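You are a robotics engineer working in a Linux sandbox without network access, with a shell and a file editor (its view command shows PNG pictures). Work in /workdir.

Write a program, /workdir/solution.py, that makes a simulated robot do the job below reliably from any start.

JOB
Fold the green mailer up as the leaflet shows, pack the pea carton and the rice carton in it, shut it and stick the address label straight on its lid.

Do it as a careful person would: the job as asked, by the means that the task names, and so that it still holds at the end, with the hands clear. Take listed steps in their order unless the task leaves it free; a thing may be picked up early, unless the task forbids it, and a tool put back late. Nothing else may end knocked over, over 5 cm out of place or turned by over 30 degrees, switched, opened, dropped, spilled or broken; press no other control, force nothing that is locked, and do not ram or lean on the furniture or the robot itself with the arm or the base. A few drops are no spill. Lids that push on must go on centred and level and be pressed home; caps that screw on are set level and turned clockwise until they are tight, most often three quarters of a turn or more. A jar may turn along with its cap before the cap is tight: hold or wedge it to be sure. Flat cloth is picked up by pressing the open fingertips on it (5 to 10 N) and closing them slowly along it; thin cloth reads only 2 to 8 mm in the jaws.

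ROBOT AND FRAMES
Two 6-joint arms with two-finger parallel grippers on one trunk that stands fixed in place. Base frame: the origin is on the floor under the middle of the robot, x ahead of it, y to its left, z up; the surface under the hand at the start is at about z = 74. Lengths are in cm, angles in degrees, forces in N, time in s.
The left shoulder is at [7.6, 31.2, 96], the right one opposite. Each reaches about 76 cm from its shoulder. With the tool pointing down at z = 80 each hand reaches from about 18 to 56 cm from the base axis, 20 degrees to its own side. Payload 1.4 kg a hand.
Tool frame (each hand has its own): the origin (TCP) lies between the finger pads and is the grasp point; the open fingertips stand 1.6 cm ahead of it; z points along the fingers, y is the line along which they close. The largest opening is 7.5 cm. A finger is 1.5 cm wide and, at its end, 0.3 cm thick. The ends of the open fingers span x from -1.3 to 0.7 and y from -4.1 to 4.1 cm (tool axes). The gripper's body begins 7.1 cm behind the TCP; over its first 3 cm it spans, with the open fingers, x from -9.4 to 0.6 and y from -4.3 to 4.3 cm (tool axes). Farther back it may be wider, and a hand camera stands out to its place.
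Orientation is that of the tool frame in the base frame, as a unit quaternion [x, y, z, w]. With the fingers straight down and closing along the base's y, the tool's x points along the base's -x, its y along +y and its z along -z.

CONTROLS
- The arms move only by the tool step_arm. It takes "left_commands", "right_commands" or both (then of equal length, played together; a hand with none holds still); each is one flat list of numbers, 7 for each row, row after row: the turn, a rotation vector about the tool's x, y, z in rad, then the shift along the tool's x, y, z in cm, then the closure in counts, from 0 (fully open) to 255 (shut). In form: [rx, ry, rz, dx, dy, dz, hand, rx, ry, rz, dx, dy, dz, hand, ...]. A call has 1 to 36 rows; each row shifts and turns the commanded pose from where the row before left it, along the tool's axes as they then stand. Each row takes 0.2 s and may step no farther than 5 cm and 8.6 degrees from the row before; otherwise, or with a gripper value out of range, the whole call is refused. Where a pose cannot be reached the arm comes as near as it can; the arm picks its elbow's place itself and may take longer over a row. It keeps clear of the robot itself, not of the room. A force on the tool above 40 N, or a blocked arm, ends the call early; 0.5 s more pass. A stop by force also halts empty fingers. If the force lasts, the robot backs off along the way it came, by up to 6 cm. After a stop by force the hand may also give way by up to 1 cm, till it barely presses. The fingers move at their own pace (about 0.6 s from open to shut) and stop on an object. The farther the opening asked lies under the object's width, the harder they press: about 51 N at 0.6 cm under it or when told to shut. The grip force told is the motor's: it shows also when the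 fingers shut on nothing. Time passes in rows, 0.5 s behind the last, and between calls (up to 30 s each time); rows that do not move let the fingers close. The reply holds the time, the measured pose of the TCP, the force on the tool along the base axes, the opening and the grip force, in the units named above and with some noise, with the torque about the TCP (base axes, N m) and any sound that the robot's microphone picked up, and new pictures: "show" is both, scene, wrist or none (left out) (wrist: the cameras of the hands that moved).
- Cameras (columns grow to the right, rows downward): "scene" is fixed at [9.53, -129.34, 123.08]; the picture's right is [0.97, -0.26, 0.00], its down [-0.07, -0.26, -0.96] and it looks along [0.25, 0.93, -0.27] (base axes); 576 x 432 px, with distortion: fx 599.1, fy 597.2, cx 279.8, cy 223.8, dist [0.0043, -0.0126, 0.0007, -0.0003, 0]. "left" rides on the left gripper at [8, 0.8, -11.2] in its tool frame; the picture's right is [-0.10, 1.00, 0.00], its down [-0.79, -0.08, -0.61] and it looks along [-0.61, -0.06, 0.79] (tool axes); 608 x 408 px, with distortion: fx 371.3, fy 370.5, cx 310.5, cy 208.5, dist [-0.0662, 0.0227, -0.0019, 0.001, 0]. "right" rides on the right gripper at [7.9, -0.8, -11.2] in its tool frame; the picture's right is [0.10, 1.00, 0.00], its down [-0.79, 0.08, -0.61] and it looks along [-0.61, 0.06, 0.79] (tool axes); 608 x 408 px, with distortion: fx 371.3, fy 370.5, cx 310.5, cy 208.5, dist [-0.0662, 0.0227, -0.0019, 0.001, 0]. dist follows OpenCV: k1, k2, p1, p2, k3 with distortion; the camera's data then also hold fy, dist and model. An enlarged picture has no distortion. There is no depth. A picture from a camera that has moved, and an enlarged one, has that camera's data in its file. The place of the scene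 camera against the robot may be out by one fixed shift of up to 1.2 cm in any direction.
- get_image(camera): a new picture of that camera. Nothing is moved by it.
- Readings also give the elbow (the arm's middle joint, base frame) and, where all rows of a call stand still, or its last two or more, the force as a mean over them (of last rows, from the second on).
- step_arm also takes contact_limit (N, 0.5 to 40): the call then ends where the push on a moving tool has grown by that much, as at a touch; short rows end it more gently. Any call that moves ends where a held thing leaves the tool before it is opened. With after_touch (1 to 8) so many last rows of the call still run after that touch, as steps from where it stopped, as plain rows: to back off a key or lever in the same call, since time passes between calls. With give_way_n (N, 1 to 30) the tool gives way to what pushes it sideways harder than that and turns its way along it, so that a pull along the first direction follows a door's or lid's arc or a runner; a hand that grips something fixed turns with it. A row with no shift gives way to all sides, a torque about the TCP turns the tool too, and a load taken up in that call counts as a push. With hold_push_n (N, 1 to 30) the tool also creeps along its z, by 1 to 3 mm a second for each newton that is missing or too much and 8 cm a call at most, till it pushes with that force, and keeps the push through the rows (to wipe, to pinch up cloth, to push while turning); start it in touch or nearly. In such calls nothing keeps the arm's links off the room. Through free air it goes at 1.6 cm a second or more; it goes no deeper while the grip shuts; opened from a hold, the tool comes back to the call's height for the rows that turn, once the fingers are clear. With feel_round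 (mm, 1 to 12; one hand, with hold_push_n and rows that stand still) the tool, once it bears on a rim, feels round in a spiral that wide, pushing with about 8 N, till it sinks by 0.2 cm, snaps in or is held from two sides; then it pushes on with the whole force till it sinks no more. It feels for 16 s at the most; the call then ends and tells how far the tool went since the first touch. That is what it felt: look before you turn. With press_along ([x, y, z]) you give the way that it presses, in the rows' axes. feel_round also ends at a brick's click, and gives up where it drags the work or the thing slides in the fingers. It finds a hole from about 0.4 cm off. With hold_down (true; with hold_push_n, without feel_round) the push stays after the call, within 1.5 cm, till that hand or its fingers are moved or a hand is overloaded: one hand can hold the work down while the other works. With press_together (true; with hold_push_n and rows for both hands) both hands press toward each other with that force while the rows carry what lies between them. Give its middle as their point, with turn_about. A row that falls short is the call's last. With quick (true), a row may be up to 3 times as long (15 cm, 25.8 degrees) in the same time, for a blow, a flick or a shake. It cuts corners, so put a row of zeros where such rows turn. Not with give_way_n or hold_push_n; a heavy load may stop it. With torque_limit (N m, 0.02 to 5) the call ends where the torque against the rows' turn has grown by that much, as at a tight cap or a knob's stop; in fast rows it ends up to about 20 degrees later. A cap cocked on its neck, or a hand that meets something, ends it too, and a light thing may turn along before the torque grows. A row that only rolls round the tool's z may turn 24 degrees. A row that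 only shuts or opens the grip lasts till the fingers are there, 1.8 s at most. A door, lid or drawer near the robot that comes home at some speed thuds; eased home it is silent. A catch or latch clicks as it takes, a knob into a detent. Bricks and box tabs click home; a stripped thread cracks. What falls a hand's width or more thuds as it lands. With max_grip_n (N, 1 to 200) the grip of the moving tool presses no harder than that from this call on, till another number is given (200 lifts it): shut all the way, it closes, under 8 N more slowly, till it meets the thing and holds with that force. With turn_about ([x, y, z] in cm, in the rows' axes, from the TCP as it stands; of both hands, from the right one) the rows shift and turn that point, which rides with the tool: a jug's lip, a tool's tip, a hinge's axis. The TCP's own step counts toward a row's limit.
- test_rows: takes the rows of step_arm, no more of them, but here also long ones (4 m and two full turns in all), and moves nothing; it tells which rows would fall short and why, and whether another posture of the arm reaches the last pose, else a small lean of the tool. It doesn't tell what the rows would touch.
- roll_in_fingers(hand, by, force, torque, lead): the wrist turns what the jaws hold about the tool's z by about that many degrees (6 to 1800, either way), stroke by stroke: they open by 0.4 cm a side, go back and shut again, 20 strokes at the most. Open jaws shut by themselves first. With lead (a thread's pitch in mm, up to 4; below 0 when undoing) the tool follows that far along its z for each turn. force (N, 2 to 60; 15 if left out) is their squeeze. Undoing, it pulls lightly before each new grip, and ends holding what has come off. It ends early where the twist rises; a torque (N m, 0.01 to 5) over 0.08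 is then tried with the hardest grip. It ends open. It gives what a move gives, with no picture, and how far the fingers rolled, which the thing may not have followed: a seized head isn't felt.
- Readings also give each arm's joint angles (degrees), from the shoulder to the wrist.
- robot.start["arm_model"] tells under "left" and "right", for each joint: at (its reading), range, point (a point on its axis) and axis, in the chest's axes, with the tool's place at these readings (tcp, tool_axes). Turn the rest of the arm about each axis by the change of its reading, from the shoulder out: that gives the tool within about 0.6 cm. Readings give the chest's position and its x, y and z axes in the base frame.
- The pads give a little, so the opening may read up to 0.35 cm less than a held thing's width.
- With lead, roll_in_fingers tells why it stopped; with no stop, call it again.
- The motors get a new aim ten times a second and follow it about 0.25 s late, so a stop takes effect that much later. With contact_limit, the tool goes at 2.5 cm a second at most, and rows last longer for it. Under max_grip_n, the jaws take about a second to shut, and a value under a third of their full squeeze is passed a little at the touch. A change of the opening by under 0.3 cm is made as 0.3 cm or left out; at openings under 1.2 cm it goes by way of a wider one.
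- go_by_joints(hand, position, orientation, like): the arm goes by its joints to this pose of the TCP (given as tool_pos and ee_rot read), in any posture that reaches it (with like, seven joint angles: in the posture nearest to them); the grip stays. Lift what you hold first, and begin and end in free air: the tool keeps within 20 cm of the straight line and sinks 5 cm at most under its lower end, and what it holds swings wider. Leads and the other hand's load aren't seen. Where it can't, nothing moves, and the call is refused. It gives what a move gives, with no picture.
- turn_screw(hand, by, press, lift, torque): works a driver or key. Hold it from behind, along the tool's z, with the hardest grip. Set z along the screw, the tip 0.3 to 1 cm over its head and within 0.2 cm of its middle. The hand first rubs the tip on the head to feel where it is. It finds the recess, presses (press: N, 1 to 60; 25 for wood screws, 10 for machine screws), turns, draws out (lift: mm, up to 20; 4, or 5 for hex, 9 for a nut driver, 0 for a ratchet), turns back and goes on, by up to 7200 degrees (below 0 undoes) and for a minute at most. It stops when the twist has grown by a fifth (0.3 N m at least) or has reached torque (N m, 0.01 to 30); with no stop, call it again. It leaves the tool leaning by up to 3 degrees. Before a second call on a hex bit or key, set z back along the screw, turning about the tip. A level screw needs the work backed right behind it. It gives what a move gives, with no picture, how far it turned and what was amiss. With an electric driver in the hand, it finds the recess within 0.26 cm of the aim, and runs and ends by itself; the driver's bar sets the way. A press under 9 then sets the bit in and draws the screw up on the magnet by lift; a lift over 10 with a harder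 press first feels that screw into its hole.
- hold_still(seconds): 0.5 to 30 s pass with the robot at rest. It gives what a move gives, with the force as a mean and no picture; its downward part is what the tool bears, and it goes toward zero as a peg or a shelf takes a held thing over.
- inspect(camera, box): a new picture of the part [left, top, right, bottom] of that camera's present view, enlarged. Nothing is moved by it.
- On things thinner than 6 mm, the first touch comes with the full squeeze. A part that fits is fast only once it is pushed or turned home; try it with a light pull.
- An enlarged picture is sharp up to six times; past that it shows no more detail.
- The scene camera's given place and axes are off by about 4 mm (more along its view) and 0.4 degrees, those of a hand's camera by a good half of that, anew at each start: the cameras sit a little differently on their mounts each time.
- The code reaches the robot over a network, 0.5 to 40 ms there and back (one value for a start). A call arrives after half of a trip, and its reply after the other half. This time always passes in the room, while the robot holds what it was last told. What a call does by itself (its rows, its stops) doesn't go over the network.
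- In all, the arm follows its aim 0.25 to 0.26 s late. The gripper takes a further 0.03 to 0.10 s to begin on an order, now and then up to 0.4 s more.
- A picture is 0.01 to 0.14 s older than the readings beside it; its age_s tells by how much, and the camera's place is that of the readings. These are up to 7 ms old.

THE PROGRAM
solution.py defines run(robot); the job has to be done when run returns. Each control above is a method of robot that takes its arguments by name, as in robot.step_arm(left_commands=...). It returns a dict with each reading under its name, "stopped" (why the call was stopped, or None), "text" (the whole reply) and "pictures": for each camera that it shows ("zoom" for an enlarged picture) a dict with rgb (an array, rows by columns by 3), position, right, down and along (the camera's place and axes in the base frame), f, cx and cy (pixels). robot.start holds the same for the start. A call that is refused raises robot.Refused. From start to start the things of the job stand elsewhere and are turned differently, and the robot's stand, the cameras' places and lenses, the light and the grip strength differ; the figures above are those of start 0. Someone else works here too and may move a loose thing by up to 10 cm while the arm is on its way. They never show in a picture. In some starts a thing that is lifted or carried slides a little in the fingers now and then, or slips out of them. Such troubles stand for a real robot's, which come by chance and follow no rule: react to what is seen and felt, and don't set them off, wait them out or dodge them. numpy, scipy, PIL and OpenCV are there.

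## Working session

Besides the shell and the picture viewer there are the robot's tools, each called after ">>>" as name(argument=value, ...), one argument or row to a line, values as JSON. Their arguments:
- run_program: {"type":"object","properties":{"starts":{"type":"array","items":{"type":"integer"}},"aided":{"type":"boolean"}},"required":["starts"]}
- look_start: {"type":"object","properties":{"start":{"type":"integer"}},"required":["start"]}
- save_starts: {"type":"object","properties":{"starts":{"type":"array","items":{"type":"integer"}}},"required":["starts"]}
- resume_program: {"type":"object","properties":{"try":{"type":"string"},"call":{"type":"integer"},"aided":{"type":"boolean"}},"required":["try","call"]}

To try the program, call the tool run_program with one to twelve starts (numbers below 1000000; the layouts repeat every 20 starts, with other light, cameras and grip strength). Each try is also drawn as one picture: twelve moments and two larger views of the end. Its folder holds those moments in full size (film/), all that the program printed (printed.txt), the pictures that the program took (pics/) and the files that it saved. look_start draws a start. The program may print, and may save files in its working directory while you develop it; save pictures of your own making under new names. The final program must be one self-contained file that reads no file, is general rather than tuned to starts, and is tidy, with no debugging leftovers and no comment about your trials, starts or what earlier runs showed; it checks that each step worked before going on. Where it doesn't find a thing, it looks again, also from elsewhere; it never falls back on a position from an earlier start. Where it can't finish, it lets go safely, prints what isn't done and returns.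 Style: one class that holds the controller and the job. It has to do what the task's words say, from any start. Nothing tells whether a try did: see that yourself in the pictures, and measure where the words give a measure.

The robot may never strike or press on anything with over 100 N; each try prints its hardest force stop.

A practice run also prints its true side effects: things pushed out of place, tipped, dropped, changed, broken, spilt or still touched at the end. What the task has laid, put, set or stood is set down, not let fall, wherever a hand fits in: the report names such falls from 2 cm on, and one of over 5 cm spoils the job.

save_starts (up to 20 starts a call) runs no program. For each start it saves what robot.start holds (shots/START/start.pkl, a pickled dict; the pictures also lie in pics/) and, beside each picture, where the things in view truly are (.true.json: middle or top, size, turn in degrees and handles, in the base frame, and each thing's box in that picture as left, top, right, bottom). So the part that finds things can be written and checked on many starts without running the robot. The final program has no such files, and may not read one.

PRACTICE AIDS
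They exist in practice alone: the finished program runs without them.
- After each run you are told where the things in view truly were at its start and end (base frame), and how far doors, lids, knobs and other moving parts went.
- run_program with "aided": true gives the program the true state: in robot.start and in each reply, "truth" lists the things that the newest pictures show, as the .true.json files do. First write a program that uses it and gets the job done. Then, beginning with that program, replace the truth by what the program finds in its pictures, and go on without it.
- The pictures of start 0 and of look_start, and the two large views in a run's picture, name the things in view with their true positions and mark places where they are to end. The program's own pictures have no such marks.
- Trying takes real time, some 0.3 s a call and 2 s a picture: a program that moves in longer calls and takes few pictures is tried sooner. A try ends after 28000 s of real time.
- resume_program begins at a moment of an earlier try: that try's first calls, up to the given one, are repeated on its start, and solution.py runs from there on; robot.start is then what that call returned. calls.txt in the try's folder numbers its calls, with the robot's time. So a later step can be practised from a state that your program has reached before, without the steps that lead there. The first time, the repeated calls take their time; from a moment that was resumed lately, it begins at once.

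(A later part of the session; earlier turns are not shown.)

>>> run_program(
  starts=[102,105,108,109,112,114,116,107],
  aided=true,
)

```text
start 102: the program ran to its end; ended at 436 s after 202 calls; force stops 0; side effects: none; picture: runs/085_start102/film.png
truly, at the start (base frame, cm): green mailer middle [48.4, -8.8, 74.1], turned -129.0 degrees; pea carton middle [51.5, 21.0, 76.3], turned -82.0 degrees; green mailer inside top [48.7, -9.1, 74.3], turned -129.0 degrees; rice carton middle [62.4, 22.0, 76.3], turned -89.0 degrees; address label middle [46.7, -54.3, 82.4], turned -76.0 degrees; green mailer right front ear middle [33.6, -13.2, 74.1], turned to -0.0 degrees (shut 90.0, open 0.0); green mailer right wall top middle [38.2, -21.2, 74.1], turned to 0.0 degrees (shut 90.0, open 0.0); green mailer right inner wall middle [36.4, -23.5, 74.1], turned to 0.0 degrees (shut 90.0, open 0.0); green mailer right outer wall middle [40.1, -18.9, 74.1], turned to 0.0 degrees (shut 90.0, open 0.0); green mailer front wall middle [41.6, -3.3, 74.1], turned to 0.0 degrees (shut 90.0, open 0.0); green mailer right back ear middle [47.0, -24.2, 74.1], turned to 0.0 degrees (shut 90.0, open 0.0); green mailer back wall middle [55.2, -14.4, 74.1], turned to -0.0 degrees (shut 90.0, open 0.0); green mailer right lid wing middle [55.0, -28.6, 74.1], turned to 0.0 degrees (shut 90.0, open 0.0); green mailer left front ear middle [49.7, 6.5, 74.1], turned to -0.0 degrees (shut 90.0, open 0.0); green mailer left outer wall middle [56.6, 1.2, 74.1], turned to 0.0 degrees (shut 90.0, open 0.0); green mailer lid middle [61.9, -19.9, 74.1], turned to 0.0 degrees (shut 90.0, open 0.0)
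truly, at the end (base frame, cm): green mailer middle [45.3, -12.0, 74.1], turned -96.0 degrees; pea carton middle [51.4, 21.7, 76.3], turned -82.0 degrees; green mailer inside top [45.7, -12.0, 74.3], turned -96.0 degrees; rice carton middle [62.4, 22.0, 76.3], turned -89.0 degrees; address label middle [46.7, -54.3, 82.4], turned -76.0 degrees; green mailer left lid wing middle [52.8, -1.5, 85.6], turned to 2.6 degrees (shut 90.0, open 0.0); green mailer right lid wing middle [50.7, -23.7, 85.6], turned to -0.0 degrees (shut 90.0, open 0.0); green mailer left front ear middle [42.8, -1.9, 76.7], turned to 92.5 degrees (shut 90.0, open 0.0); green mailer right front ear middle [40.9, -21.6, 76.7], turned to 90.7 degrees (shut 90.0, open 0.0); green mailer left inner wall middle [47.2, 6.8, 74.2], turned to 0.2 degrees (shut 90.0, open 0.0); green mailer left wall top middle [46.9, 3.9, 74.2], turned to 0.1 degrees (shut 90.0, open 0.0); green mailer left back ear middle [52.1, 0.0, 76.7], turned to 13.9 degrees (shut 90.0, open 0.0); green mailer right inner wall middle [43.5, -30.8, 74.2], turned to 0.1 degrees (shut 90.0, open 0.0); green mailer right wall top middle [43.8, -27.9, 74.2], turned to 0.2 degrees (shut 90.0, open 0.0); green mailer tuck flap middle [52.0, -12.7, 93.7], turned to -0.0 degrees (shut 90.0, open 0.0); green mailer left outer wall middle [46.6, 0.9, 74.2], turned to 0.0 degrees (shut 90.0, open 0.0)
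truly, parts that move: green mailer right front ear turns from 90 (shut) to 0 (open) degrees: -0 at the start, -71.4 to 153.5 on the way, 90.7 at the end; green mailer right wall top turns from 90 (shut) to 0 (open) degrees: 0 at the start, -0.3 to 0.3 on the way, 0.2 at the end; green mailer right inner wall turns from 90 (shut) to 0 (open) degrees: 0 at the start, 0 to 0.4 on the way, 0.1 at the end; green mailer right outer wall turns from 90 (shut) to 0 (open) degrees: 0 at the start, 0 to 0.2 on the way, 0.1 at the end; green mailer front wall turns from 90 (shut) to 0 (open) degrees: 0 at the start, 0 to 158.6 on the way, 89 at the end; green mailer right back ear turns from 90 (shut) to 0 (open) degrees: 0 at the start, -56.3 to 146.7 on the way, 86.5 at the end; green mailer back wall turns from 90 (shut) to 0 (open) degrees: -0 at the start, -0 to 155.3 on the way, 88.4 at the end; green mailer right lid wing turns from 90 (shut) to 0 (open) degrees: 0 at the start, 0 to 0.5 on the way, -0 at the end
FAILED place_blank 0 57
FAILED fold_ears l 0 172
FAILED fold_ears l 1 186
FAILED fold_ears l 2 200
Not finished: the left ears are not folded in (the step failed each time); the steps after that are not done.

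start 105: the program ran to its end; ended at 497 s after 221 calls; force stops 4, the hardest at 40 N; side effects: label board was pushed out of place; picture: runs/085_start105/film.png
truly, at the start (base frame, cm): green mailer middle [43.8, 0.2, 74.1], turned -121.0 degrees; pea carton middle [38.6, 35.6, 76.3], turned -95.0 degrees; green mailer inside top [44.2, 0.0, 74.3], turned -121.0 degrees; rice carton middle [49.5, 34.0, 76.3], turned -102.0 degrees; address label middle [40.7, -31.2, 82.4], turned -94.0 degrees; green mailer left front ear middle [43.0, 15.6, 74.1], turned to -0.0 degrees (shut 90.0, open 0.0); green mailer front wall middle [36.3, 4.8, 74.1], turned to 0.0 degrees (shut 90.0, open 0.0); label feeder middle [44.3, -31.5, 78.6], turned -94.0 degrees; green mailer left outer wall middle [50.6, 11.3, 74.1], turned to 0.0 degrees (shut 90.0, open 0.0); green mailer left wall top middle [52.1, 13.9, 74.1], turned to 0.0 degrees (shut 90.0, open 0.0); green mailer left inner wall middle [53.6, 16.4, 74.1], turned to 0.0 degrees (shut 90.0, open 0.0); parcel goods board middle [44.1, 34.8, 75.9], turned -98.0 degrees; parcel label board middle [49.2, -31.8, 75.9], turned -94.0 degrees; green mailer right front ear middle [29.8, -6.2, 74.1], turned to -0.0 degrees (shut 90.0, open 0.0); green mailer left back ear middle [57.8, 6.6, 74.1], turned to 0.0 degrees (shut 90.0, open 0.0); green mailer right inner wall middle [34.0, -16.0, 74.1], turned to 0.0 degrees (shut 90.0, open 0.0)
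truly, at the end (base frame, cm): green mailer middle [42.5, -0.2, 74.1], turned -86.0 degrees; pea carton middle [38.6, 35.6, 76.3], turned -95.0 degrees; green mailer inside top [42.9, -0.2, 74.3], turned -86.0 degrees; rice carton middle [49.5, 34.0, 76.3], turned -102.0 degrees; address label middle [44.1, -25.5, 82.4], turned -105.0 degrees; green mailer right lid wing middle [49.4, -10.9, 85.6], turned to -1.4 degrees (shut 90.0, open 0.0); green mailer left lid wing middle [47.8, 11.3, 85.6], turned to 2.5 degrees (shut 90.0, open 0.0); green mailer right inner wall middle [43.2, -11.5, 80.4], turned to 35.6 degrees (shut 90.0, open 0.0); green mailer right wall top middle [43.3, -13.7, 78.6], turned to 57.8 degrees (shut 90.0, open 0.0); label feeder middle [47.6, -26.5, 78.6], turned -105.0 degrees; green mailer right outer wall middle [43.2, -12.2, 76.2], turned to 50.9 degrees (shut 90.0, open 0.0); green mailer right front ear middle [39.7, -10.4, 76.6], turned to 88.8 degrees (shut 90.0, open 0.0); green mailer left front ear middle [38.4, 9.7, 76.6], turned to 86.4 degrees (shut 90.0, open 0.0); green mailer left inner wall middle [41.2, 18.7, 74.2], turned to 0.1 degrees (shut 90.0, open 0.0); green mailer left wall top middle [41.4, 15.8, 74.2], turned to -0.2 degrees (shut 90.0, open 0.0); green mailer right back ear middle [46.6, -10.0, 76.7], turned to 88.1 degrees (shut 90.0, open 0.0)
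truly, parts that move: green mailer left front ear turns from 90 (shut) to 0 (open) degrees: -0 at the start, -65.9 to 146.9 on the way, 86.4 at the end; green mailer front wall turns from 90 (shut) to 0 (open) degrees: 0 at the start, 0 to 156.9 on the way, 91.3 at the end; green mailer left outer wall turns from 90 (shut) to 0 (open) degrees: 0 at the start, 0 to 0.9 on the way, 0.4 at the end; green mailer left wall top turns from 90 (shut) to 0 (open) degrees: 0 at the start, -0.3 to 0 on the way, -0.2 at the end; green mailer left inner wall turns from 90 (shut) to 0 (open) degrees: 0 at the start, 0 to 0.3 on the way, 0.1 at the end; green mailer right front ear turns from 90 (shut) to 0 (open) degrees: -0 at the start, -65.9 to 149.9 on the way, 88.8 at the end; green mailer left back ear turns from 90 (shut) to 0 (open) degrees: 0 at the start, -30.7 to 146.1 on the way, 85.9 at the end; green mailer right inner wall turns from 90 (shut) to 0 (open) degrees: 0 at the start, 0 to 61.9 on the way, 35.6 at the end
FAILED fold_side r 0 178
FAILED fold_side r 1 195
FAILED fold_side r 2 219
Not finished: the right side is not locked (the step failed each time); the steps after that are not done.

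start 108: the program ran to its end; ended at 544 s after 234 calls; force stops 0; side effects: none; picture: runs/085_start108/film.png
truly, at the start (base frame, cm): green mailer middle [37.6, 8.3, 74.1], turned -75.0 degrees; pea carton middle [43.3, 40.2, 76.3], turned 82.0 degrees; green mailer inside top [38.0, 8.4, 74.3], turned -75.0 degrees; rice carton middle [32.5, 42.3, 76.3], turned 75.0 degrees; address label middle [29.2, -31.1, 82.4], turned -91.0 degrees; label feeder middle [32.9, -31.2, 78.6], turned -91.0 degrees; parcel label board middle [37.8, -31.3, 75.9], turned -91.0 degrees; green mailer left wall top middle [33.5, 23.8, 74.1], turned to 0.0 degrees (shut 90.0, open 0.0); green mailer left inner wall middle [32.8, 26.6, 74.1], turned to 0.0 degrees (shut 90.0, open 0.0); green mailer left outer wall middle [34.3, 20.9, 74.1], turned to 0.0 degrees (shut 90.0, open 0.0); green mailer left front ear middle [26.0, 18.4, 74.1], turned to -0.0 degrees (shut 90.0, open 0.0); green mailer left back ear middle [42.8, 22.8, 74.1], turned to 0.0 degrees (shut 90.0, open 0.0); parcel goods board middle [37.9, 41.3, 75.9], turned 79.0 degrees; green mailer front wall middle [29.1, 6.1, 74.1], turned to 0.0 degrees (shut 90.0, open 0.0); green mailer back wall middle [46.1, 10.6, 74.1], turned to -0.0 degrees (shut 90.0, open 0.0); green mailer left lid wing middle [51.8, 23.6, 74.1], turned to 0.0 degrees (shut 90.0, open 0.0)
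truly, at the end (base frame, cm): green mailer middle [41.1, 2.1, 74.1], turned -85.0 degrees; pea carton middle [43.3, 40.2, 76.3], turned 82.0 degrees; green mailer inside top [41.5, 2.1, 74.3], turned -85.0 degrees; rice carton middle [32.5, 42.3, 76.3], turned 75.0 degrees; address label middle [29.2, -31.1, 82.4], turned -91.0 degrees; green mailer right lid wing middle [47.9, -8.4, 85.6], turned to 4.2 degrees (shut 90.0, open 0.0); green mailer left lid wing middle [45.9, 13.7, 85.6], turned to 2.4 degrees (shut 90.0, open 0.0); green mailer right inner wall middle [42.2, -9.0, 79.8], turned to 71.6 degrees (shut 90.0, open 0.0); green mailer right wall top middle [42.4, -11.4, 78.7], turned to 37.7 degrees (shut 90.0, open 0.0); green mailer right outer wall middle [42.2, -9.8, 76.3], turned to 52.0 degrees (shut 90.0, open 0.0); green mailer right front ear middle [38.7, -8.2, 76.6], turned to 89.5 degrees (shut 90.0, open 0.0); green mailer left front ear middle [36.8, 11.9, 76.6], turned to 87.1 degrees (shut 90.0, open 0.0); green mailer left inner wall middle [39.3, 20.9, 74.2], turned to 0.2 degrees (shut 90.0, open 0.0); green mailer left wall top middle [39.6, 18.0, 74.2], turned to -0.2 degrees (shut 90.0, open 0.0); green mailer right back ear middle [45.5, -7.6, 76.7], turned to 87.4 degrees (shut 90.0, open 0.0); green mailer left back ear middle [43.6, 12.5, 76.7], turned to 87.7 degrees (shut 90.0, open 0.0)
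truly, parts that move: green mailer left wall top turns from 90 (shut) to 0 (open) degrees: 0 at the start, -0.3 to 0 on the way, -0.2 at the end; green mailer left inner wall turns from 90 (shut) to 0 (open) degrees: 0 at the start, 0 to 0.4 on the way, 0.2 at the end; green mailer left outer wall turns from 90 (shut) to 0 (open) degrees: 0 at the start, 0 to 0.6 on the way, 0.4 at the end; green mailer left front ear turns from 90 (shut) to 0 (open) degrees: -0 at the start, -67.4 to 147.5 on the way, 87.1 at the end; green mailer left back ear turns from 90 (shut) to 0 (open) degrees: 0 at the start, -32.3 to 148.7 on the way, 87.7 at the end; green mailer front wall turns from 90 (shut) to 0 (open) degrees: 0 at the start, 0 to 157.4 on the way, 91.6 at the end; green mailer back wall turns from 90 (shut) to 0 (open) degrees: -0 at the start, -0 to 156 on the way, 90.4 at the end; green mailer left lid wing turns from 90 (shut) to 0 (open) degrees: 0 at the start, -11 to 41.9 on the way, 2.4 at the end
FAILED fold_side r 0 188
FAILED fold_side r 1 210
FAILED fold_side r 2 232
Not finished: the right side is not locked (the step failed each time); the steps after that are not done.

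start 109: the program ran to its end; ended at 529 s after 223 calls; force stops 0; side effects: none; picture: runs/085_start109/film.png
truly, at the start (base frame, cm): green mailer middle [36.7, -9.1, 74.1], turned -88.0 degrees; pea carton middle [38.0, 37.3, 76.3], turned 162.0 degrees; green mailer inside top [37.1, -9.1, 74.3], turned -88.0 degrees; rice carton middle [34.1, 27.0, 76.3], turned 155.0 degrees; address label middle [34.0, -52.8, 82.4], turned -65.0 degrees; green mailer left inner wall middle [36.0, 9.8, 74.1], turned to 0.0 degrees (shut 90.0, open 0.0); green mailer left wall top middle [36.1, 6.9, 74.1], turned to 0.0 degrees (shut 90.0, open 0.0); green mailer left front ear middle [27.6, 3.3, 74.1], turned to -0.0 degrees (shut 90.0, open 0.0); green mailer left outer wall middle [36.2, 3.9, 74.1], turned to 0.0 degrees (shut 90.0, open 0.0); green mailer left back ear middle [44.9, 3.9, 74.1], turned to 0.0 degrees (shut 90.0, open 0.0); parcel goods board middle [36.1, 32.2, 75.9], turned 159.0 degrees; green mailer front wall middle [27.9, -9.4, 74.1], turned to 0.0 degrees (shut 90.0, open 0.0); green mailer right front ear middle [28.4, -22.1, 74.1], turned to -0.0 degrees (shut 90.0, open 0.0); green mailer right outer wall middle [37.1, -22.1, 74.1], turned to 0.0 degrees (shut 90.0, open 0.0); green mailer right wall top middle [37.2, -25.1, 74.1], turned to 0.0 degrees (shut 90.0, open 0.0); green mailer right inner wall middle [37.3, -28.0, 74.1], turned to 0.0 degrees (shut 90.0, open 0.0)
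truly, at the end (base frame, cm): green mailer middle [40.9, -9.3, 74.1], turned -91.0 degrees; pea carton middle [38.9, 35.8, 76.3], turned 168.0 degrees; green mailer inside top [41.3, -9.3, 74.3], turned -91.0 degrees; rice carton middle [36.0, 25.2, 76.3], turned 160.0 degrees; address label middle [34.0, -52.8, 82.4], turned -65.0 degrees; green mailer left lid wing middle [47.0, 1.7, 85.6], turned to 2.4 degrees (shut 90.0, open 0.0); green mailer right lid wing middle [46.7, -20.6, 85.6], turned to 1.4 degrees (shut 90.0, open 0.0); green mailer right inner wall middle [40.7, -20.4, 79.8], turned to 70.0 degrees (shut 90.0, open 0.0); green mailer right wall top middle [40.7, -22.9, 78.7], turned to 39.3 degrees (shut 90.0, open 0.0); green mailer left front ear middle [37.7, 1.1, 76.6], turned to 82.3 degrees (shut 90.0, open 0.0); green mailer right outer wall middle [40.7, -21.3, 76.3], turned to 51.9 degrees (shut 90.0, open 0.0); green mailer right front ear middle [37.4, -19.3, 76.6], turned to 89.4 degrees (shut 90.0, open 0.0); green mailer left inner wall middle [41.2, 9.6, 74.2], turned to 0.1 degrees (shut 90.0, open 0.0); green mailer left wall top middle [41.1, 6.7, 74.2], turned to -0.2 degrees (shut 90.0, open 0.0); green mailer left back ear middle [44.5, 0.7, 76.7], turned to 87.5 degrees (shut 90.0, open 0.0); green mailer tuck flap middle [46.7, -9.4, 93.7], turned to -0.0 degrees (shut 90.0, open 0.0)
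truly, parts that move: green mailer left inner wall turns from 90 (shut) to 0 (open) degrees: 0 at the start, 0 to 0.2 on the way, 0.1 at the end; green mailer left wall top turns from 90 (shut) to 0 (open) degrees: 0 at the start, -0.2 to 0 on the way, -0.2 at the end; green mailer left front ear turns from 90 (shut) to 0 (open) degrees: -0 at the start, -70.9 to 139.7 on the way, 82.3 at the end; green mailer left outer wall turns from 90 (shut) to 0 (open) degrees: 0 at the start, 0 to 0.8 on the way, 0.2 at the end; green mailer left back ear turns from 90 (shut) to 0 (open) degrees: 0 at the start, -37.3 to 148.2 on the way, 87.5 at the end; green mailer front wall turns from 90 (shut) to 0 (open) degrees: 0 at the start, 0 to 158.5 on the way, 91.4 at the end; green mailer right front ear turns from 90 (shut) to 0 (open) degrees: -0 at the start, -70.9 to 151.4 on the way, 89.4 at the end; green mailer right outer wall turns from 90 (shut) to 0 (open) degrees: 0 at the start, 0 to 90.4 on the way, 51.9 at the end
FAILED fold_side r 0 173
FAILED fold_side r 1 199
FAILED fold_side r 2 221
Not finished: the right side is not locked (the step failed each time); the steps after that are not done.

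start 112: the program ran to its end; ended at 630 s after 292 calls; force stops 1, the hardest at 40 N; side effects: none; picture: runs/085_start112/film.png
truly, at the start (base frame, cm): green mailer middle [47.8, -8.0, 74.1], turned -114.0 degrees; pea carton middle [52.0, 28.8, 76.3], turned -85.0 degrees; green mailer inside top [48.2, -8.2, 74.3], turned -114.0 degrees; rice carton middle [63.0, 29.1, 76.3], turned -92.0 degrees; address label middle [48.2, -39.6, 82.4], turned -85.0 degrees; green mailer right front ear middle [34.8, -16.1, 74.1], turned to -0.0 degrees (shut 90.0, open 0.0); green mailer right outer wall middle [42.6, -19.9, 74.1], turned to 0.0 degrees (shut 90.0, open 0.0); green mailer right wall top middle [41.4, -22.6, 74.1], turned to 0.0 degrees (shut 90.0, open 0.0); green mailer right inner wall middle [40.2, -25.3, 74.1], turned to 0.0 degrees (shut 90.0, open 0.0); green mailer front wall middle [39.8, -4.4, 74.1], turned to 0.0 degrees (shut 90.0, open 0.0); green mailer right back ear middle [50.6, -23.1, 74.1], turned to 0.0 degrees (shut 90.0, open 0.0); green mailer back wall middle [55.9, -11.6, 74.1], turned to -0.0 degrees (shut 90.0, open 0.0); green mailer left front ear middle [45.0, 7.1, 74.1], turned to -0.0 degrees (shut 90.0, open 0.0); label feeder middle [51.9, -39.3, 78.6], turned -85.0 degrees; green mailer left outer wall middle [53.1, 3.9, 74.1], turned to 0.0 degrees (shut 90.0, open 0.0); green mailer right lid wing middle [59.5, -25.3, 74.1], turned to 0.0 degrees (shut 90.0, open 0.0)
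truly, at the end (base frame, cm): green mailer middle [47.5, -4.1, 74.1], turned -94.0 degrees; pea carton middle [52.0, 28.5, 76.3], turned -85.0 degrees; green mailer inside top [47.9, -4.1, 74.3], turned -94.0 degrees; rice carton middle [63.0, 29.0, 76.3], turned -92.0 degrees; address label middle [48.2, -39.6, 82.4], turned -85.0 degrees; green mailer left lid wing middle [53.0, 5.1, 85.8], turned to 79.1 degrees (shut 90.0, open 0.0); green mailer left wall top middle [48.4, 8.8, 79.1], turned to 34.6 degrees (shut 90.0, open 0.0); green mailer right lid wing middle [53.5, -15.6, 85.6], turned to 1.9 degrees (shut 90.0, open 0.0); green mailer left inner wall middle [48.2, 6.1, 79.7], turned to 79.1 degrees (shut 90.0, open 0.0); green mailer right wall top middle [46.9, -14.1, 79.5], turned to 80.0 degrees (shut 90.0, open 0.0); green mailer left front ear middle [44.7, 6.2, 76.7], turned to 87.4 degrees (shut 90.0, open 0.0); green mailer left outer wall middle [48.3, 7.5, 76.5], turned to 60.9 degrees (shut 90.0, open 0.0); green mailer right outer wall middle [46.9, -14.4, 76.8], turned to 89.5 degrees (shut 90.0, open 0.0); green mailer right inner wall middle [46.9, -13.7, 77.0], turned to 99.2 degrees (shut 90.0, open 0.0); green mailer left back ear middle [51.7, 5.7, 76.8], turned to 89.1 degrees (shut 90.0, open 0.0); green mailer right back ear middle [50.4, -14.3, 76.8], turned to 89.5 degrees (shut 90.0, open 0.0)
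truly, parts that move: green mailer right front ear turns from 90 (shut) to 0 (open) degrees: -0 at the start, -70.6 to 150.5 on the way, 89.5 at the end; green mailer right outer wall turns from 90 (shut) to 0 (open) degrees: 0 at the start, 0 to 90 on the way, 89.5 at the end; green mailer right wall top turns from 90 (shut) to 0 (open) degrees: 0 at the start, -0.5 to 98.2 on the way, 80 at the end; green mailer right inner wall turns from 90 (shut) to 0 (open) degrees: 0 at the start, -0.3 to 112.5 on the way, 99.2 at the end; green mailer front wall turns from 90 (shut) to 0 (open) degrees: 0 at the start, 0 to 158.4 on the way, 89.4 at the end; green mailer right back ear turns from 90 (shut) to 0 (open) degrees: 0 at the start, -62.4 to 149.9 on the way, 89.5 at the end; green mailer back wall turns from 90 (shut) to 0 (open) degrees: -0 at the start, -0 to 157.1 on the way, 87.5 at the end; green mailer left front ear turns from 90 (shut) to 0 (open) degrees: -0 at the start, -70.6 to 147.2 on the way, 87.4 at the end
FAILED place_blank 0 52
FAILED fold_side l 0 252
FAILED fold_side l 1 271
FAILED fold_side l 2 290
Not finished: the left side is not locked (the step failed each time); the steps after that are not done.

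start 114: the program ran to its end; ended at 539 s after 229 calls; force stops 0; side effects: none; picture: runs/085_start114/film.png
truly, at the start (base frame, cm): green mailer middle [36.1, 15.1, 74.1], turned -122.0 degrees; pea carton middle [40.0, 56.7, 76.3], turned 157.0 degrees; green mailer inside top [36.4, 14.9, 74.3], turned -122.0 degrees; rice carton middle [35.1, 46.8, 76.3], turned 150.0 degrees; address label middle [31.7, -35.3, 82.4], turned -71.0 degrees; label feeder middle [35.2, -34.1, 78.6], turned -71.0 degrees; parcel label board middle [39.8, -32.5, 75.9], turned -71.0 degrees; green mailer left front ear middle [35.4, 30.5, 74.1], turned to -0.0 degrees (shut 90.0, open 0.0); green mailer front wall middle [28.6, 19.8, 74.1], turned to 0.0 degrees (shut 90.0, open 0.0); green mailer left outer wall middle [42.9, 26.2, 74.1], turned to 0.0 degrees (shut 90.0, open 0.0); green mailer left wall top middle [44.5, 28.7, 74.1], turned to 0.0 degrees (shut 90.0, open 0.0); green mailer left inner wall middle [46.1, 31.2, 74.1], turned to 0.0 degrees (shut 90.0, open 0.0); green mailer right front ear middle [22.0, 9.0, 74.1], turned to -0.0 degrees (shut 90.0, open 0.0); parcel goods board middle [37.5, 51.7, 75.9], turned 154.0 degrees; green mailer left back ear middle [50.1, 21.3, 74.1], turned to 0.0 degrees (shut 90.0, open 0.0); green mailer right outer wall middle [29.2, 4.1, 74.1], turned to 0.0 degrees (shut 90.0, open 0.0)
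truly, at the end (base frame, cm): green mailer middle [40.5, 4.8, 74.1], turned -82.0 degrees; pea carton middle [40.0, 56.7, 76.3], turned 157.0 degrees; green mailer inside top [40.9, 4.9, 74.3], turned -82.0 degrees; rice carton middle [35.1, 46.8, 76.3], turned 150.0 degrees; address label middle [31.7, -35.3, 82.4], turned -71.0 degrees; green mailer right lid wing middle [48.2, -5.3, 85.6], turned to 1.2 degrees (shut 90.0, open 0.0); green mailer left lid wing middle [45.0, 16.7, 85.6], turned to 2.1 degrees (shut 90.0, open 0.0); green mailer right wall top middle [41.9, -5.1, 79.5], turned to 77.9 degrees (shut 90.0, open 0.0); green mailer right outer wall middle [41.9, -5.4, 76.8], turned to 89.6 degrees (shut 90.0, open 0.0); green mailer right front ear middle [38.5, -5.5, 76.6], turned to 89.6 degrees (shut 90.0, open 0.0); green mailer right inner wall middle [41.8, -4.7, 77.0], turned to 101.2 degrees (shut 90.0, open 0.0); green mailer left front ear middle [35.7, 14.3, 76.6], turned to 88.8 degrees (shut 90.0, open 0.0); green mailer left inner wall middle [37.8, 23.6, 74.2], turned to 0.1 degrees (shut 90.0, open 0.0); green mailer right back ear middle [45.3, -4.6, 76.7], turned to 89.5 degrees (shut 90.0, open 0.0); green mailer left wall top middle [38.2, 20.7, 74.2], turned to -0.2 degrees (shut 90.0, open 0.0); green mailer left back ear middle [42.5, 15.3, 76.7], turned to 87.3 degrees (shut 90.0, open 0.0)
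truly, parts that move: green mailer left front ear turns from 90 (shut) to 0 (open) degrees: -0 at the start, -70.2 to 150.3 on the way, 88.8 at the end; green mailer front wall turns from 90 (shut) to 0 (open) degrees: 0 at the start, 0 to 158.2 on the way, 91.3 at the end; green mailer left outer wall turns from 90 (shut) to 0 (open) degrees: 0 at the start, 0 to 0.6 on the way, 0.2 at the end; green mailer left wall top turns from 90 (shut) to 0 (open) degrees: 0 at the start, -0.2 to 0 on the way, -0.2 at the end; green mailer left inner wall turns from 90 (shut) to 0 (open) degrees: 0 at the start, 0 to 0.3 on the way, 0.1 at the end; green mailer right front ear turns from 90 (shut) to 0 (open) degrees: -0 at the start, -70.2 to 148.9 on the way, 89.6 at the end; green mailer left back ear turns from 90 (shut) to 0 (open) degrees: 0 at the start, -36.1 to 148 on the way, 87.3 at the end; green mailer right outer wall turns from 90 (shut) to 0 (open) degrees: 0 at the start, 0 to 90.5 on the way, 89.6 at the end
FAILED fold_side r 0 183
FAILED fold_side r 1 205
FAILED fold_side r 2 227
Not finished: the right side is not locked (the step failed each time); the steps after that are not done.

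start 116: the program ran to its end; ended at 529 s after 234 calls; force stops 0; side effects: none; picture: runs/085_start116/film.png
truly, at the start (base frame, cm): green mailer middle [42.4, -5.4, 74.1], turned -112.0 degrees; pea carton middle [46.8, 26.4, 76.3], turned -91.0 degrees; green mailer inside top [42.8, -5.5, 74.3], turned -112.0 degrees; rice carton middle [57.8, 25.7, 76.3], turned -98.0 degrees; address label middle [42.6, -47.6, 82.4], turned -83.0 degrees; green mailer right wall top middle [36.4, -20.2, 74.1], turned to 0.0 degrees (shut 90.0, open 0.0); green mailer right inner wall middle [35.3, -22.9, 74.1], turned to 0.0 degrees (shut 90.0, open 0.0); green mailer right outer wall middle [37.5, -17.4, 74.1], turned to 0.0 degrees (shut 90.0, open 0.0); green mailer left front ear middle [39.2, 9.7, 74.1], turned to -0.0 degrees (shut 90.0, open 0.0); green mailer right front ear middle [29.6, -13.8, 74.1], turned to -0.0 degrees (shut 90.0, open 0.0); green mailer right back ear middle [45.7, -20.4, 74.1], turned to 0.0 degrees (shut 90.0, open 0.0); green mailer front wall middle [34.3, -2.0, 74.1], turned to 0.0 degrees (shut 90.0, open 0.0); green mailer left outer wall middle [47.4, 6.7, 74.1], turned to 0.0 degrees (shut 90.0, open 0.0); green mailer left wall top middle [48.5, 9.4, 74.1], turned to 0.0 degrees (shut 90.0, open 0.0); green mailer left inner wall middle [49.6, 12.1, 74.1], turned to 0.0 degrees (shut 90.0, open 0.0); green mailer back wall middle [50.6, -8.7, 74.1], turned to -0.0 degrees (shut 90.0, open 0.0)
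truly, at the end (base frame, cm): green mailer middle [41.6, -5.9, 74.1], turned -90.0 degrees; pea carton middle [46.8, 26.4, 76.3], turned -91.0 degrees; green mailer inside top [42.0, -5.9, 74.3], turned -90.0 degrees; rice carton middle [57.8, 25.7, 76.3], turned -98.0 degrees; address label middle [42.6, -47.6, 82.4], turned -83.0 degrees; green mailer right lid wing middle [47.4, -17.1, 85.6], turned to 7.6 degrees (shut 90.0, open 0.0); green mailer left lid wing middle [47.7, 5.2, 85.6], turned to 2.2 degrees (shut 90.0, open 0.0); green mailer right inner wall middle [41.5, -17.0, 79.8], turned to 70.9 degrees (shut 90.0, open 0.0); green mailer right wall top middle [41.5, -19.5, 78.7], turned to 38.5 degrees (shut 90.0, open 0.0); green mailer right outer wall middle [41.5, -17.9, 76.3], turned to 52.0 degrees (shut 90.0, open 0.0); green mailer right front ear middle [38.2, -15.9, 76.6], turned to 89.4 degrees (shut 90.0, open 0.0); green mailer left front ear middle [38.3, 4.2, 76.6], turned to 87.7 degrees (shut 90.0, open 0.0); green mailer left inner wall middle [41.8, 13.0, 74.2], turned to 0.1 degrees (shut 90.0, open 0.0); green mailer tuck flap middle [47.6, -6.0, 93.7], turned to -0.0 degrees (shut 90.0, open 0.0); green mailer right back ear middle [45.0, -16.1, 76.7], turned to 86.9 degrees (shut 90.0, open 0.0); green mailer left wall top middle [41.8, 10.1, 74.2], turned to -0.2 degrees (shut 90.0, open 0.0)
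truly, parts that move: green mailer right wall top turns from 90 (shut) to 0 (open) degrees: 0 at the start, -0.4 to 69.9 on the way, 38.5 at the end; green mailer right inner wall turns from 90 (shut) to 0 (open) degrees: 0 at the start, -0.2 to 119.8 on the way, 70.9 at the end; green mailer right outer wall turns from 90 (shut) to 0 (open) degrees: 0 at the start, 0 to 90.5 on the way, 52 at the end; green mailer left front ear turns from 90 (shut) to 0 (open) degrees: -0 at the start, -72 to 149.2 on the way, 87.7 at the end; green mailer right front ear turns from 90 (shut) to 0 (open) degrees: -0 at the start, -72 to 150.9 on the way, 89.4 at the end; green mailer right back ear turns from 90 (shut) to 0 (open) degrees: 0 at the start, -61.4 to 146.8 on the way, 86.9 at the end; green mailer front wall turns from 90 (shut) to 0 (open) degrees: 0 at the start, 0 to 158.8 on the way, 91.3 at the end; green mailer left outer wall turns from 90 (shut) to 0 (open) degrees: 0 at the start, 0 to 0.8 on the way, 0.2 at the end
FAILED place_blank 0 51
FAILED fold_side r 0 188
FAILED fold_side r 1 210
FAILED fold_side r 2 232
Not finished: the right side is not locked (the step failed each time); the steps after that are not done.

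start 107: the program ran to its end; ended at 652 s after 325 calls; force stops 0; side effects: none; picture: runs/085_start107/film.png
truly, at the start (base frame, cm): green mailer middle [35.3, -3.7, 74.1], turned -147.0 degrees; pea carton middle [40.9, 38.5, 76.3], turned 138.0 degrees; green mailer inside top [35.5, -4.1, 74.3], turned -147.0 degrees; rice carton middle [33.2, 30.7, 76.3], turned 131.0 degrees; address label middle [36.1, -44.1, 82.4], turned -85.0 degrees; green mailer right back ear middle [29.3, -17.9, 74.1], turned to 0.0 degrees (shut 90.0, open 0.0); green mailer right outer wall middle [24.4, -10.8, 74.1], turned to 0.0 degrees (shut 90.0, open 0.0); green mailer back wall middle [40.1, -11.2, 74.1], turned to -0.0 degrees (shut 90.0, open 0.0); green mailer right wall top middle [21.9, -12.4, 74.1], turned to 0.0 degrees (shut 90.0, open 0.0); green mailer right inner wall middle [19.4, -14.0, 74.1], turned to 0.0 degrees (shut 90.0, open 0.0); green mailer right lid wing middle [35.5, -24.6, 74.1], turned to 0.0 degrees (shut 90.0, open 0.0); green mailer right front ear middle [19.9, -3.3, 74.1], turned to -0.0 degrees (shut 90.0, open 0.0); green mailer lid middle [44.8, -18.4, 74.1], turned to 0.0 degrees (shut 90.0, open 0.0); green mailer front wall middle [30.6, 3.6, 74.1], turned to 0.0 degrees (shut 90.0, open 0.0); green mailer left front ear middle [41.3, 10.4, 74.1], turned to -0.0 degrees (shut 90.0, open 0.0); green mailer left back ear middle [50.7, -4.2, 74.1], turned to 0.0 degrees (shut 90.0, open 0.0)
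truly, at the end (base frame, cm): green mailer middle [40.3, -6.8, 74.1], turned -93.0 degrees; pea carton middle [40.1, -10.3, 75.7], turned 176.0 degrees; green mailer inside top [40.7, -6.8, 74.3], turned -93.0 degrees; rice carton middle [40.6, -2.7, 75.7], turned 176.0 degrees; address label middle [36.1, -44.1, 82.4], turned -85.0 degrees; green mailer left lid wing middle [45.5, 3.3, 85.7], turned to 53.7 degrees (shut 90.0, open 0.0); green mailer right lid wing middle [44.1, -16.0, 85.7], turned to 94.6 degrees (shut 90.0, open 0.0); green mailer right wall top middle [39.7, -16.8, 79.5], turned to 79.9 degrees (shut 90.0, open 0.0); green mailer left wall top middle [40.8, 3.2, 79.5], turned to 82.5 degrees (shut 90.0, open 0.0); green mailer right outer wall middle [39.7, -17.1, 76.8], turned to 89.6 degrees (shut 90.0, open 0.0); green mailer left outer wall middle [40.8, 3.6, 76.8], turned to 89.5 degrees (shut 90.0, open 0.0); green mailer left front ear middle [37.4, 3.4, 76.7], turned to 89.5 degrees (shut 90.0, open 0.0); green mailer right front ear middle [36.3, -16.6, 76.7], turned to 89.5 degrees (shut 90.0, open 0.0); green mailer right inner wall middle [39.8, -16.4, 77.0], turned to 99.2 degrees (shut 90.0, open 0.0); green mailer left inner wall middle [40.8, 2.8, 76.9], turned to 96.6 degrees (shut 90.0, open 0.0); green mailer right back ear middle [43.2, -17.0, 76.7], turned to 89.5 degrees (shut 90.0, open 0.0)
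truly, parts that move: green mailer right back ear turns from 90 (shut) to 0 (open) degrees: 0 at the start, -35.7 to 146.6 on the way, 89.5 at the end; green mailer right outer wall turns from 90 (shut) to 0 (open) degrees: 0 at the start, 0 to 90.3 on the way, 89.6 at the end; green mailer back wall turns from 90 (shut) to 0 (open) degrees: -0 at the start, -0 to 149.8 on the way, 90 at the end; green mailer right wall top turns from 90 (shut) to 0 (open) degrees: 0 at the start, -0.3 to 98.8 on the way, 79.9 at the end; green mailer right inner wall turns from 90 (shut) to 0 (open) degrees: 0 at the start, -0.4 to 111.1 on the way, 99.2 at the end; green mailer right lid wing turns from 90 (shut) to 0 (open) degrees: 0 at the start, 0 to 163.8 on the way, 94.6 at the end; green mailer right front ear turns from 90 (shut) to 0 (open) degrees: -0 at the start, -69.2 to 155.3 on the way, 89.5 at the end; green mailer lid turns from 90 (shut) to 0 (open) degrees: 0 at the start, -0.9 to 14.3 on the way, -0.9 at the end
FAILED place_blank 0 67
FAILED fold_wing r 0 301
FAILED fold_wing r 1 312
FAILED fold_wing r 2 323
Not finished: the right lid wing is not folded (the step failed each time); the steps after that are not done.
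```

```bash
cd /workdir; for r in runs/085_*; do echo "== $r"; grep -h "FAILED\|RAISED\|END" $r/log.txt | cut -c1-70 | sed 's/fw=.*//; s/l[bf]e=.*//' | tr '\n' ';'; echo; done
```

```text
== runs/085_start102
[57] FAILED place_blank  | 45.6 -10.5 -7;[172] FAILED fold_ears l ;[186] FAILED fold_ears l ;[200] FAILED fold_ears l ;[202] END 436.3;
== runs/085_start105
[178] FAILED fold_side r ;[195] FAILED fold_side r ;[219] FAILED fold_side r ;[221] END 497.4;
== runs/085_start107
[67] FAILED place_blank  | 36.9 -6.9 -5;[301] FAILED fold_wing r ;[312] FAILED fold_wing r ;[323] FAILED fold_wing r ;[325] END 651.9;
== runs/085_start108
[188] FAILED fold_side r ;[210] FAILED fold_side r ;[232] FAILED fold_side r ;[234] END 543.7;
== runs/085_start109
[173] FAILED fold_side r ;[199] FAILED fold_side r ;[221] FAILED fold_side r ;[223] END 529.2;
== runs/085_start112
[52] FAILED place_blank  | 44.6 -4.0 -5;[252] FAILED fold_side l ;[271] FAILED fold_side l ;[290] FAILED fold_side l ;[292] END 630.3;
== runs/085_start114
[183] FAILED fold_side r ;[205] FAILED fold_side r ;[227] FAILED fold_side r ;[229] END 539.0;
== runs/085_start116
[51] FAILED place_blank  | 39.2 -6.4 -4;[188] FAILED fold_side r ;[210] FAILED fold_side r ;[232] FAILED fold_side r ;[234] END 528.5;
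```

```bash
cd /workdir; ls runs | tail -12; wc -l src/*.py; cat tools/lg.sh
```

```text
081_start114
082_start102
083_start111
084_start105
085_start102
085_start105
085_start107
085_start108
085_start109
085_start112
085_start114
085_start116
  185 src/a_head.py
  264 src/b_ctrl.py
  358 src/c_vis.py
  446 src/d_fold.py
  380 src/e_pack.py
    2 src/z_run.py
 1635 total
#!/bin/bash
# lg.sh run from to : log lines of calls from..to
awk -v a=$2 -v b=$3 '{n=substr($1,2)+0} n>=a && n<=b' /workdir/runs/$1/log.txt | sed 's/  */ /g; s/\[ /[/g; s/\. / /g; s/\.\]/]/g; s/ w0.00g[0-9]*//g; s/(the readings.*//' | cut -c1-${4:-210}
```

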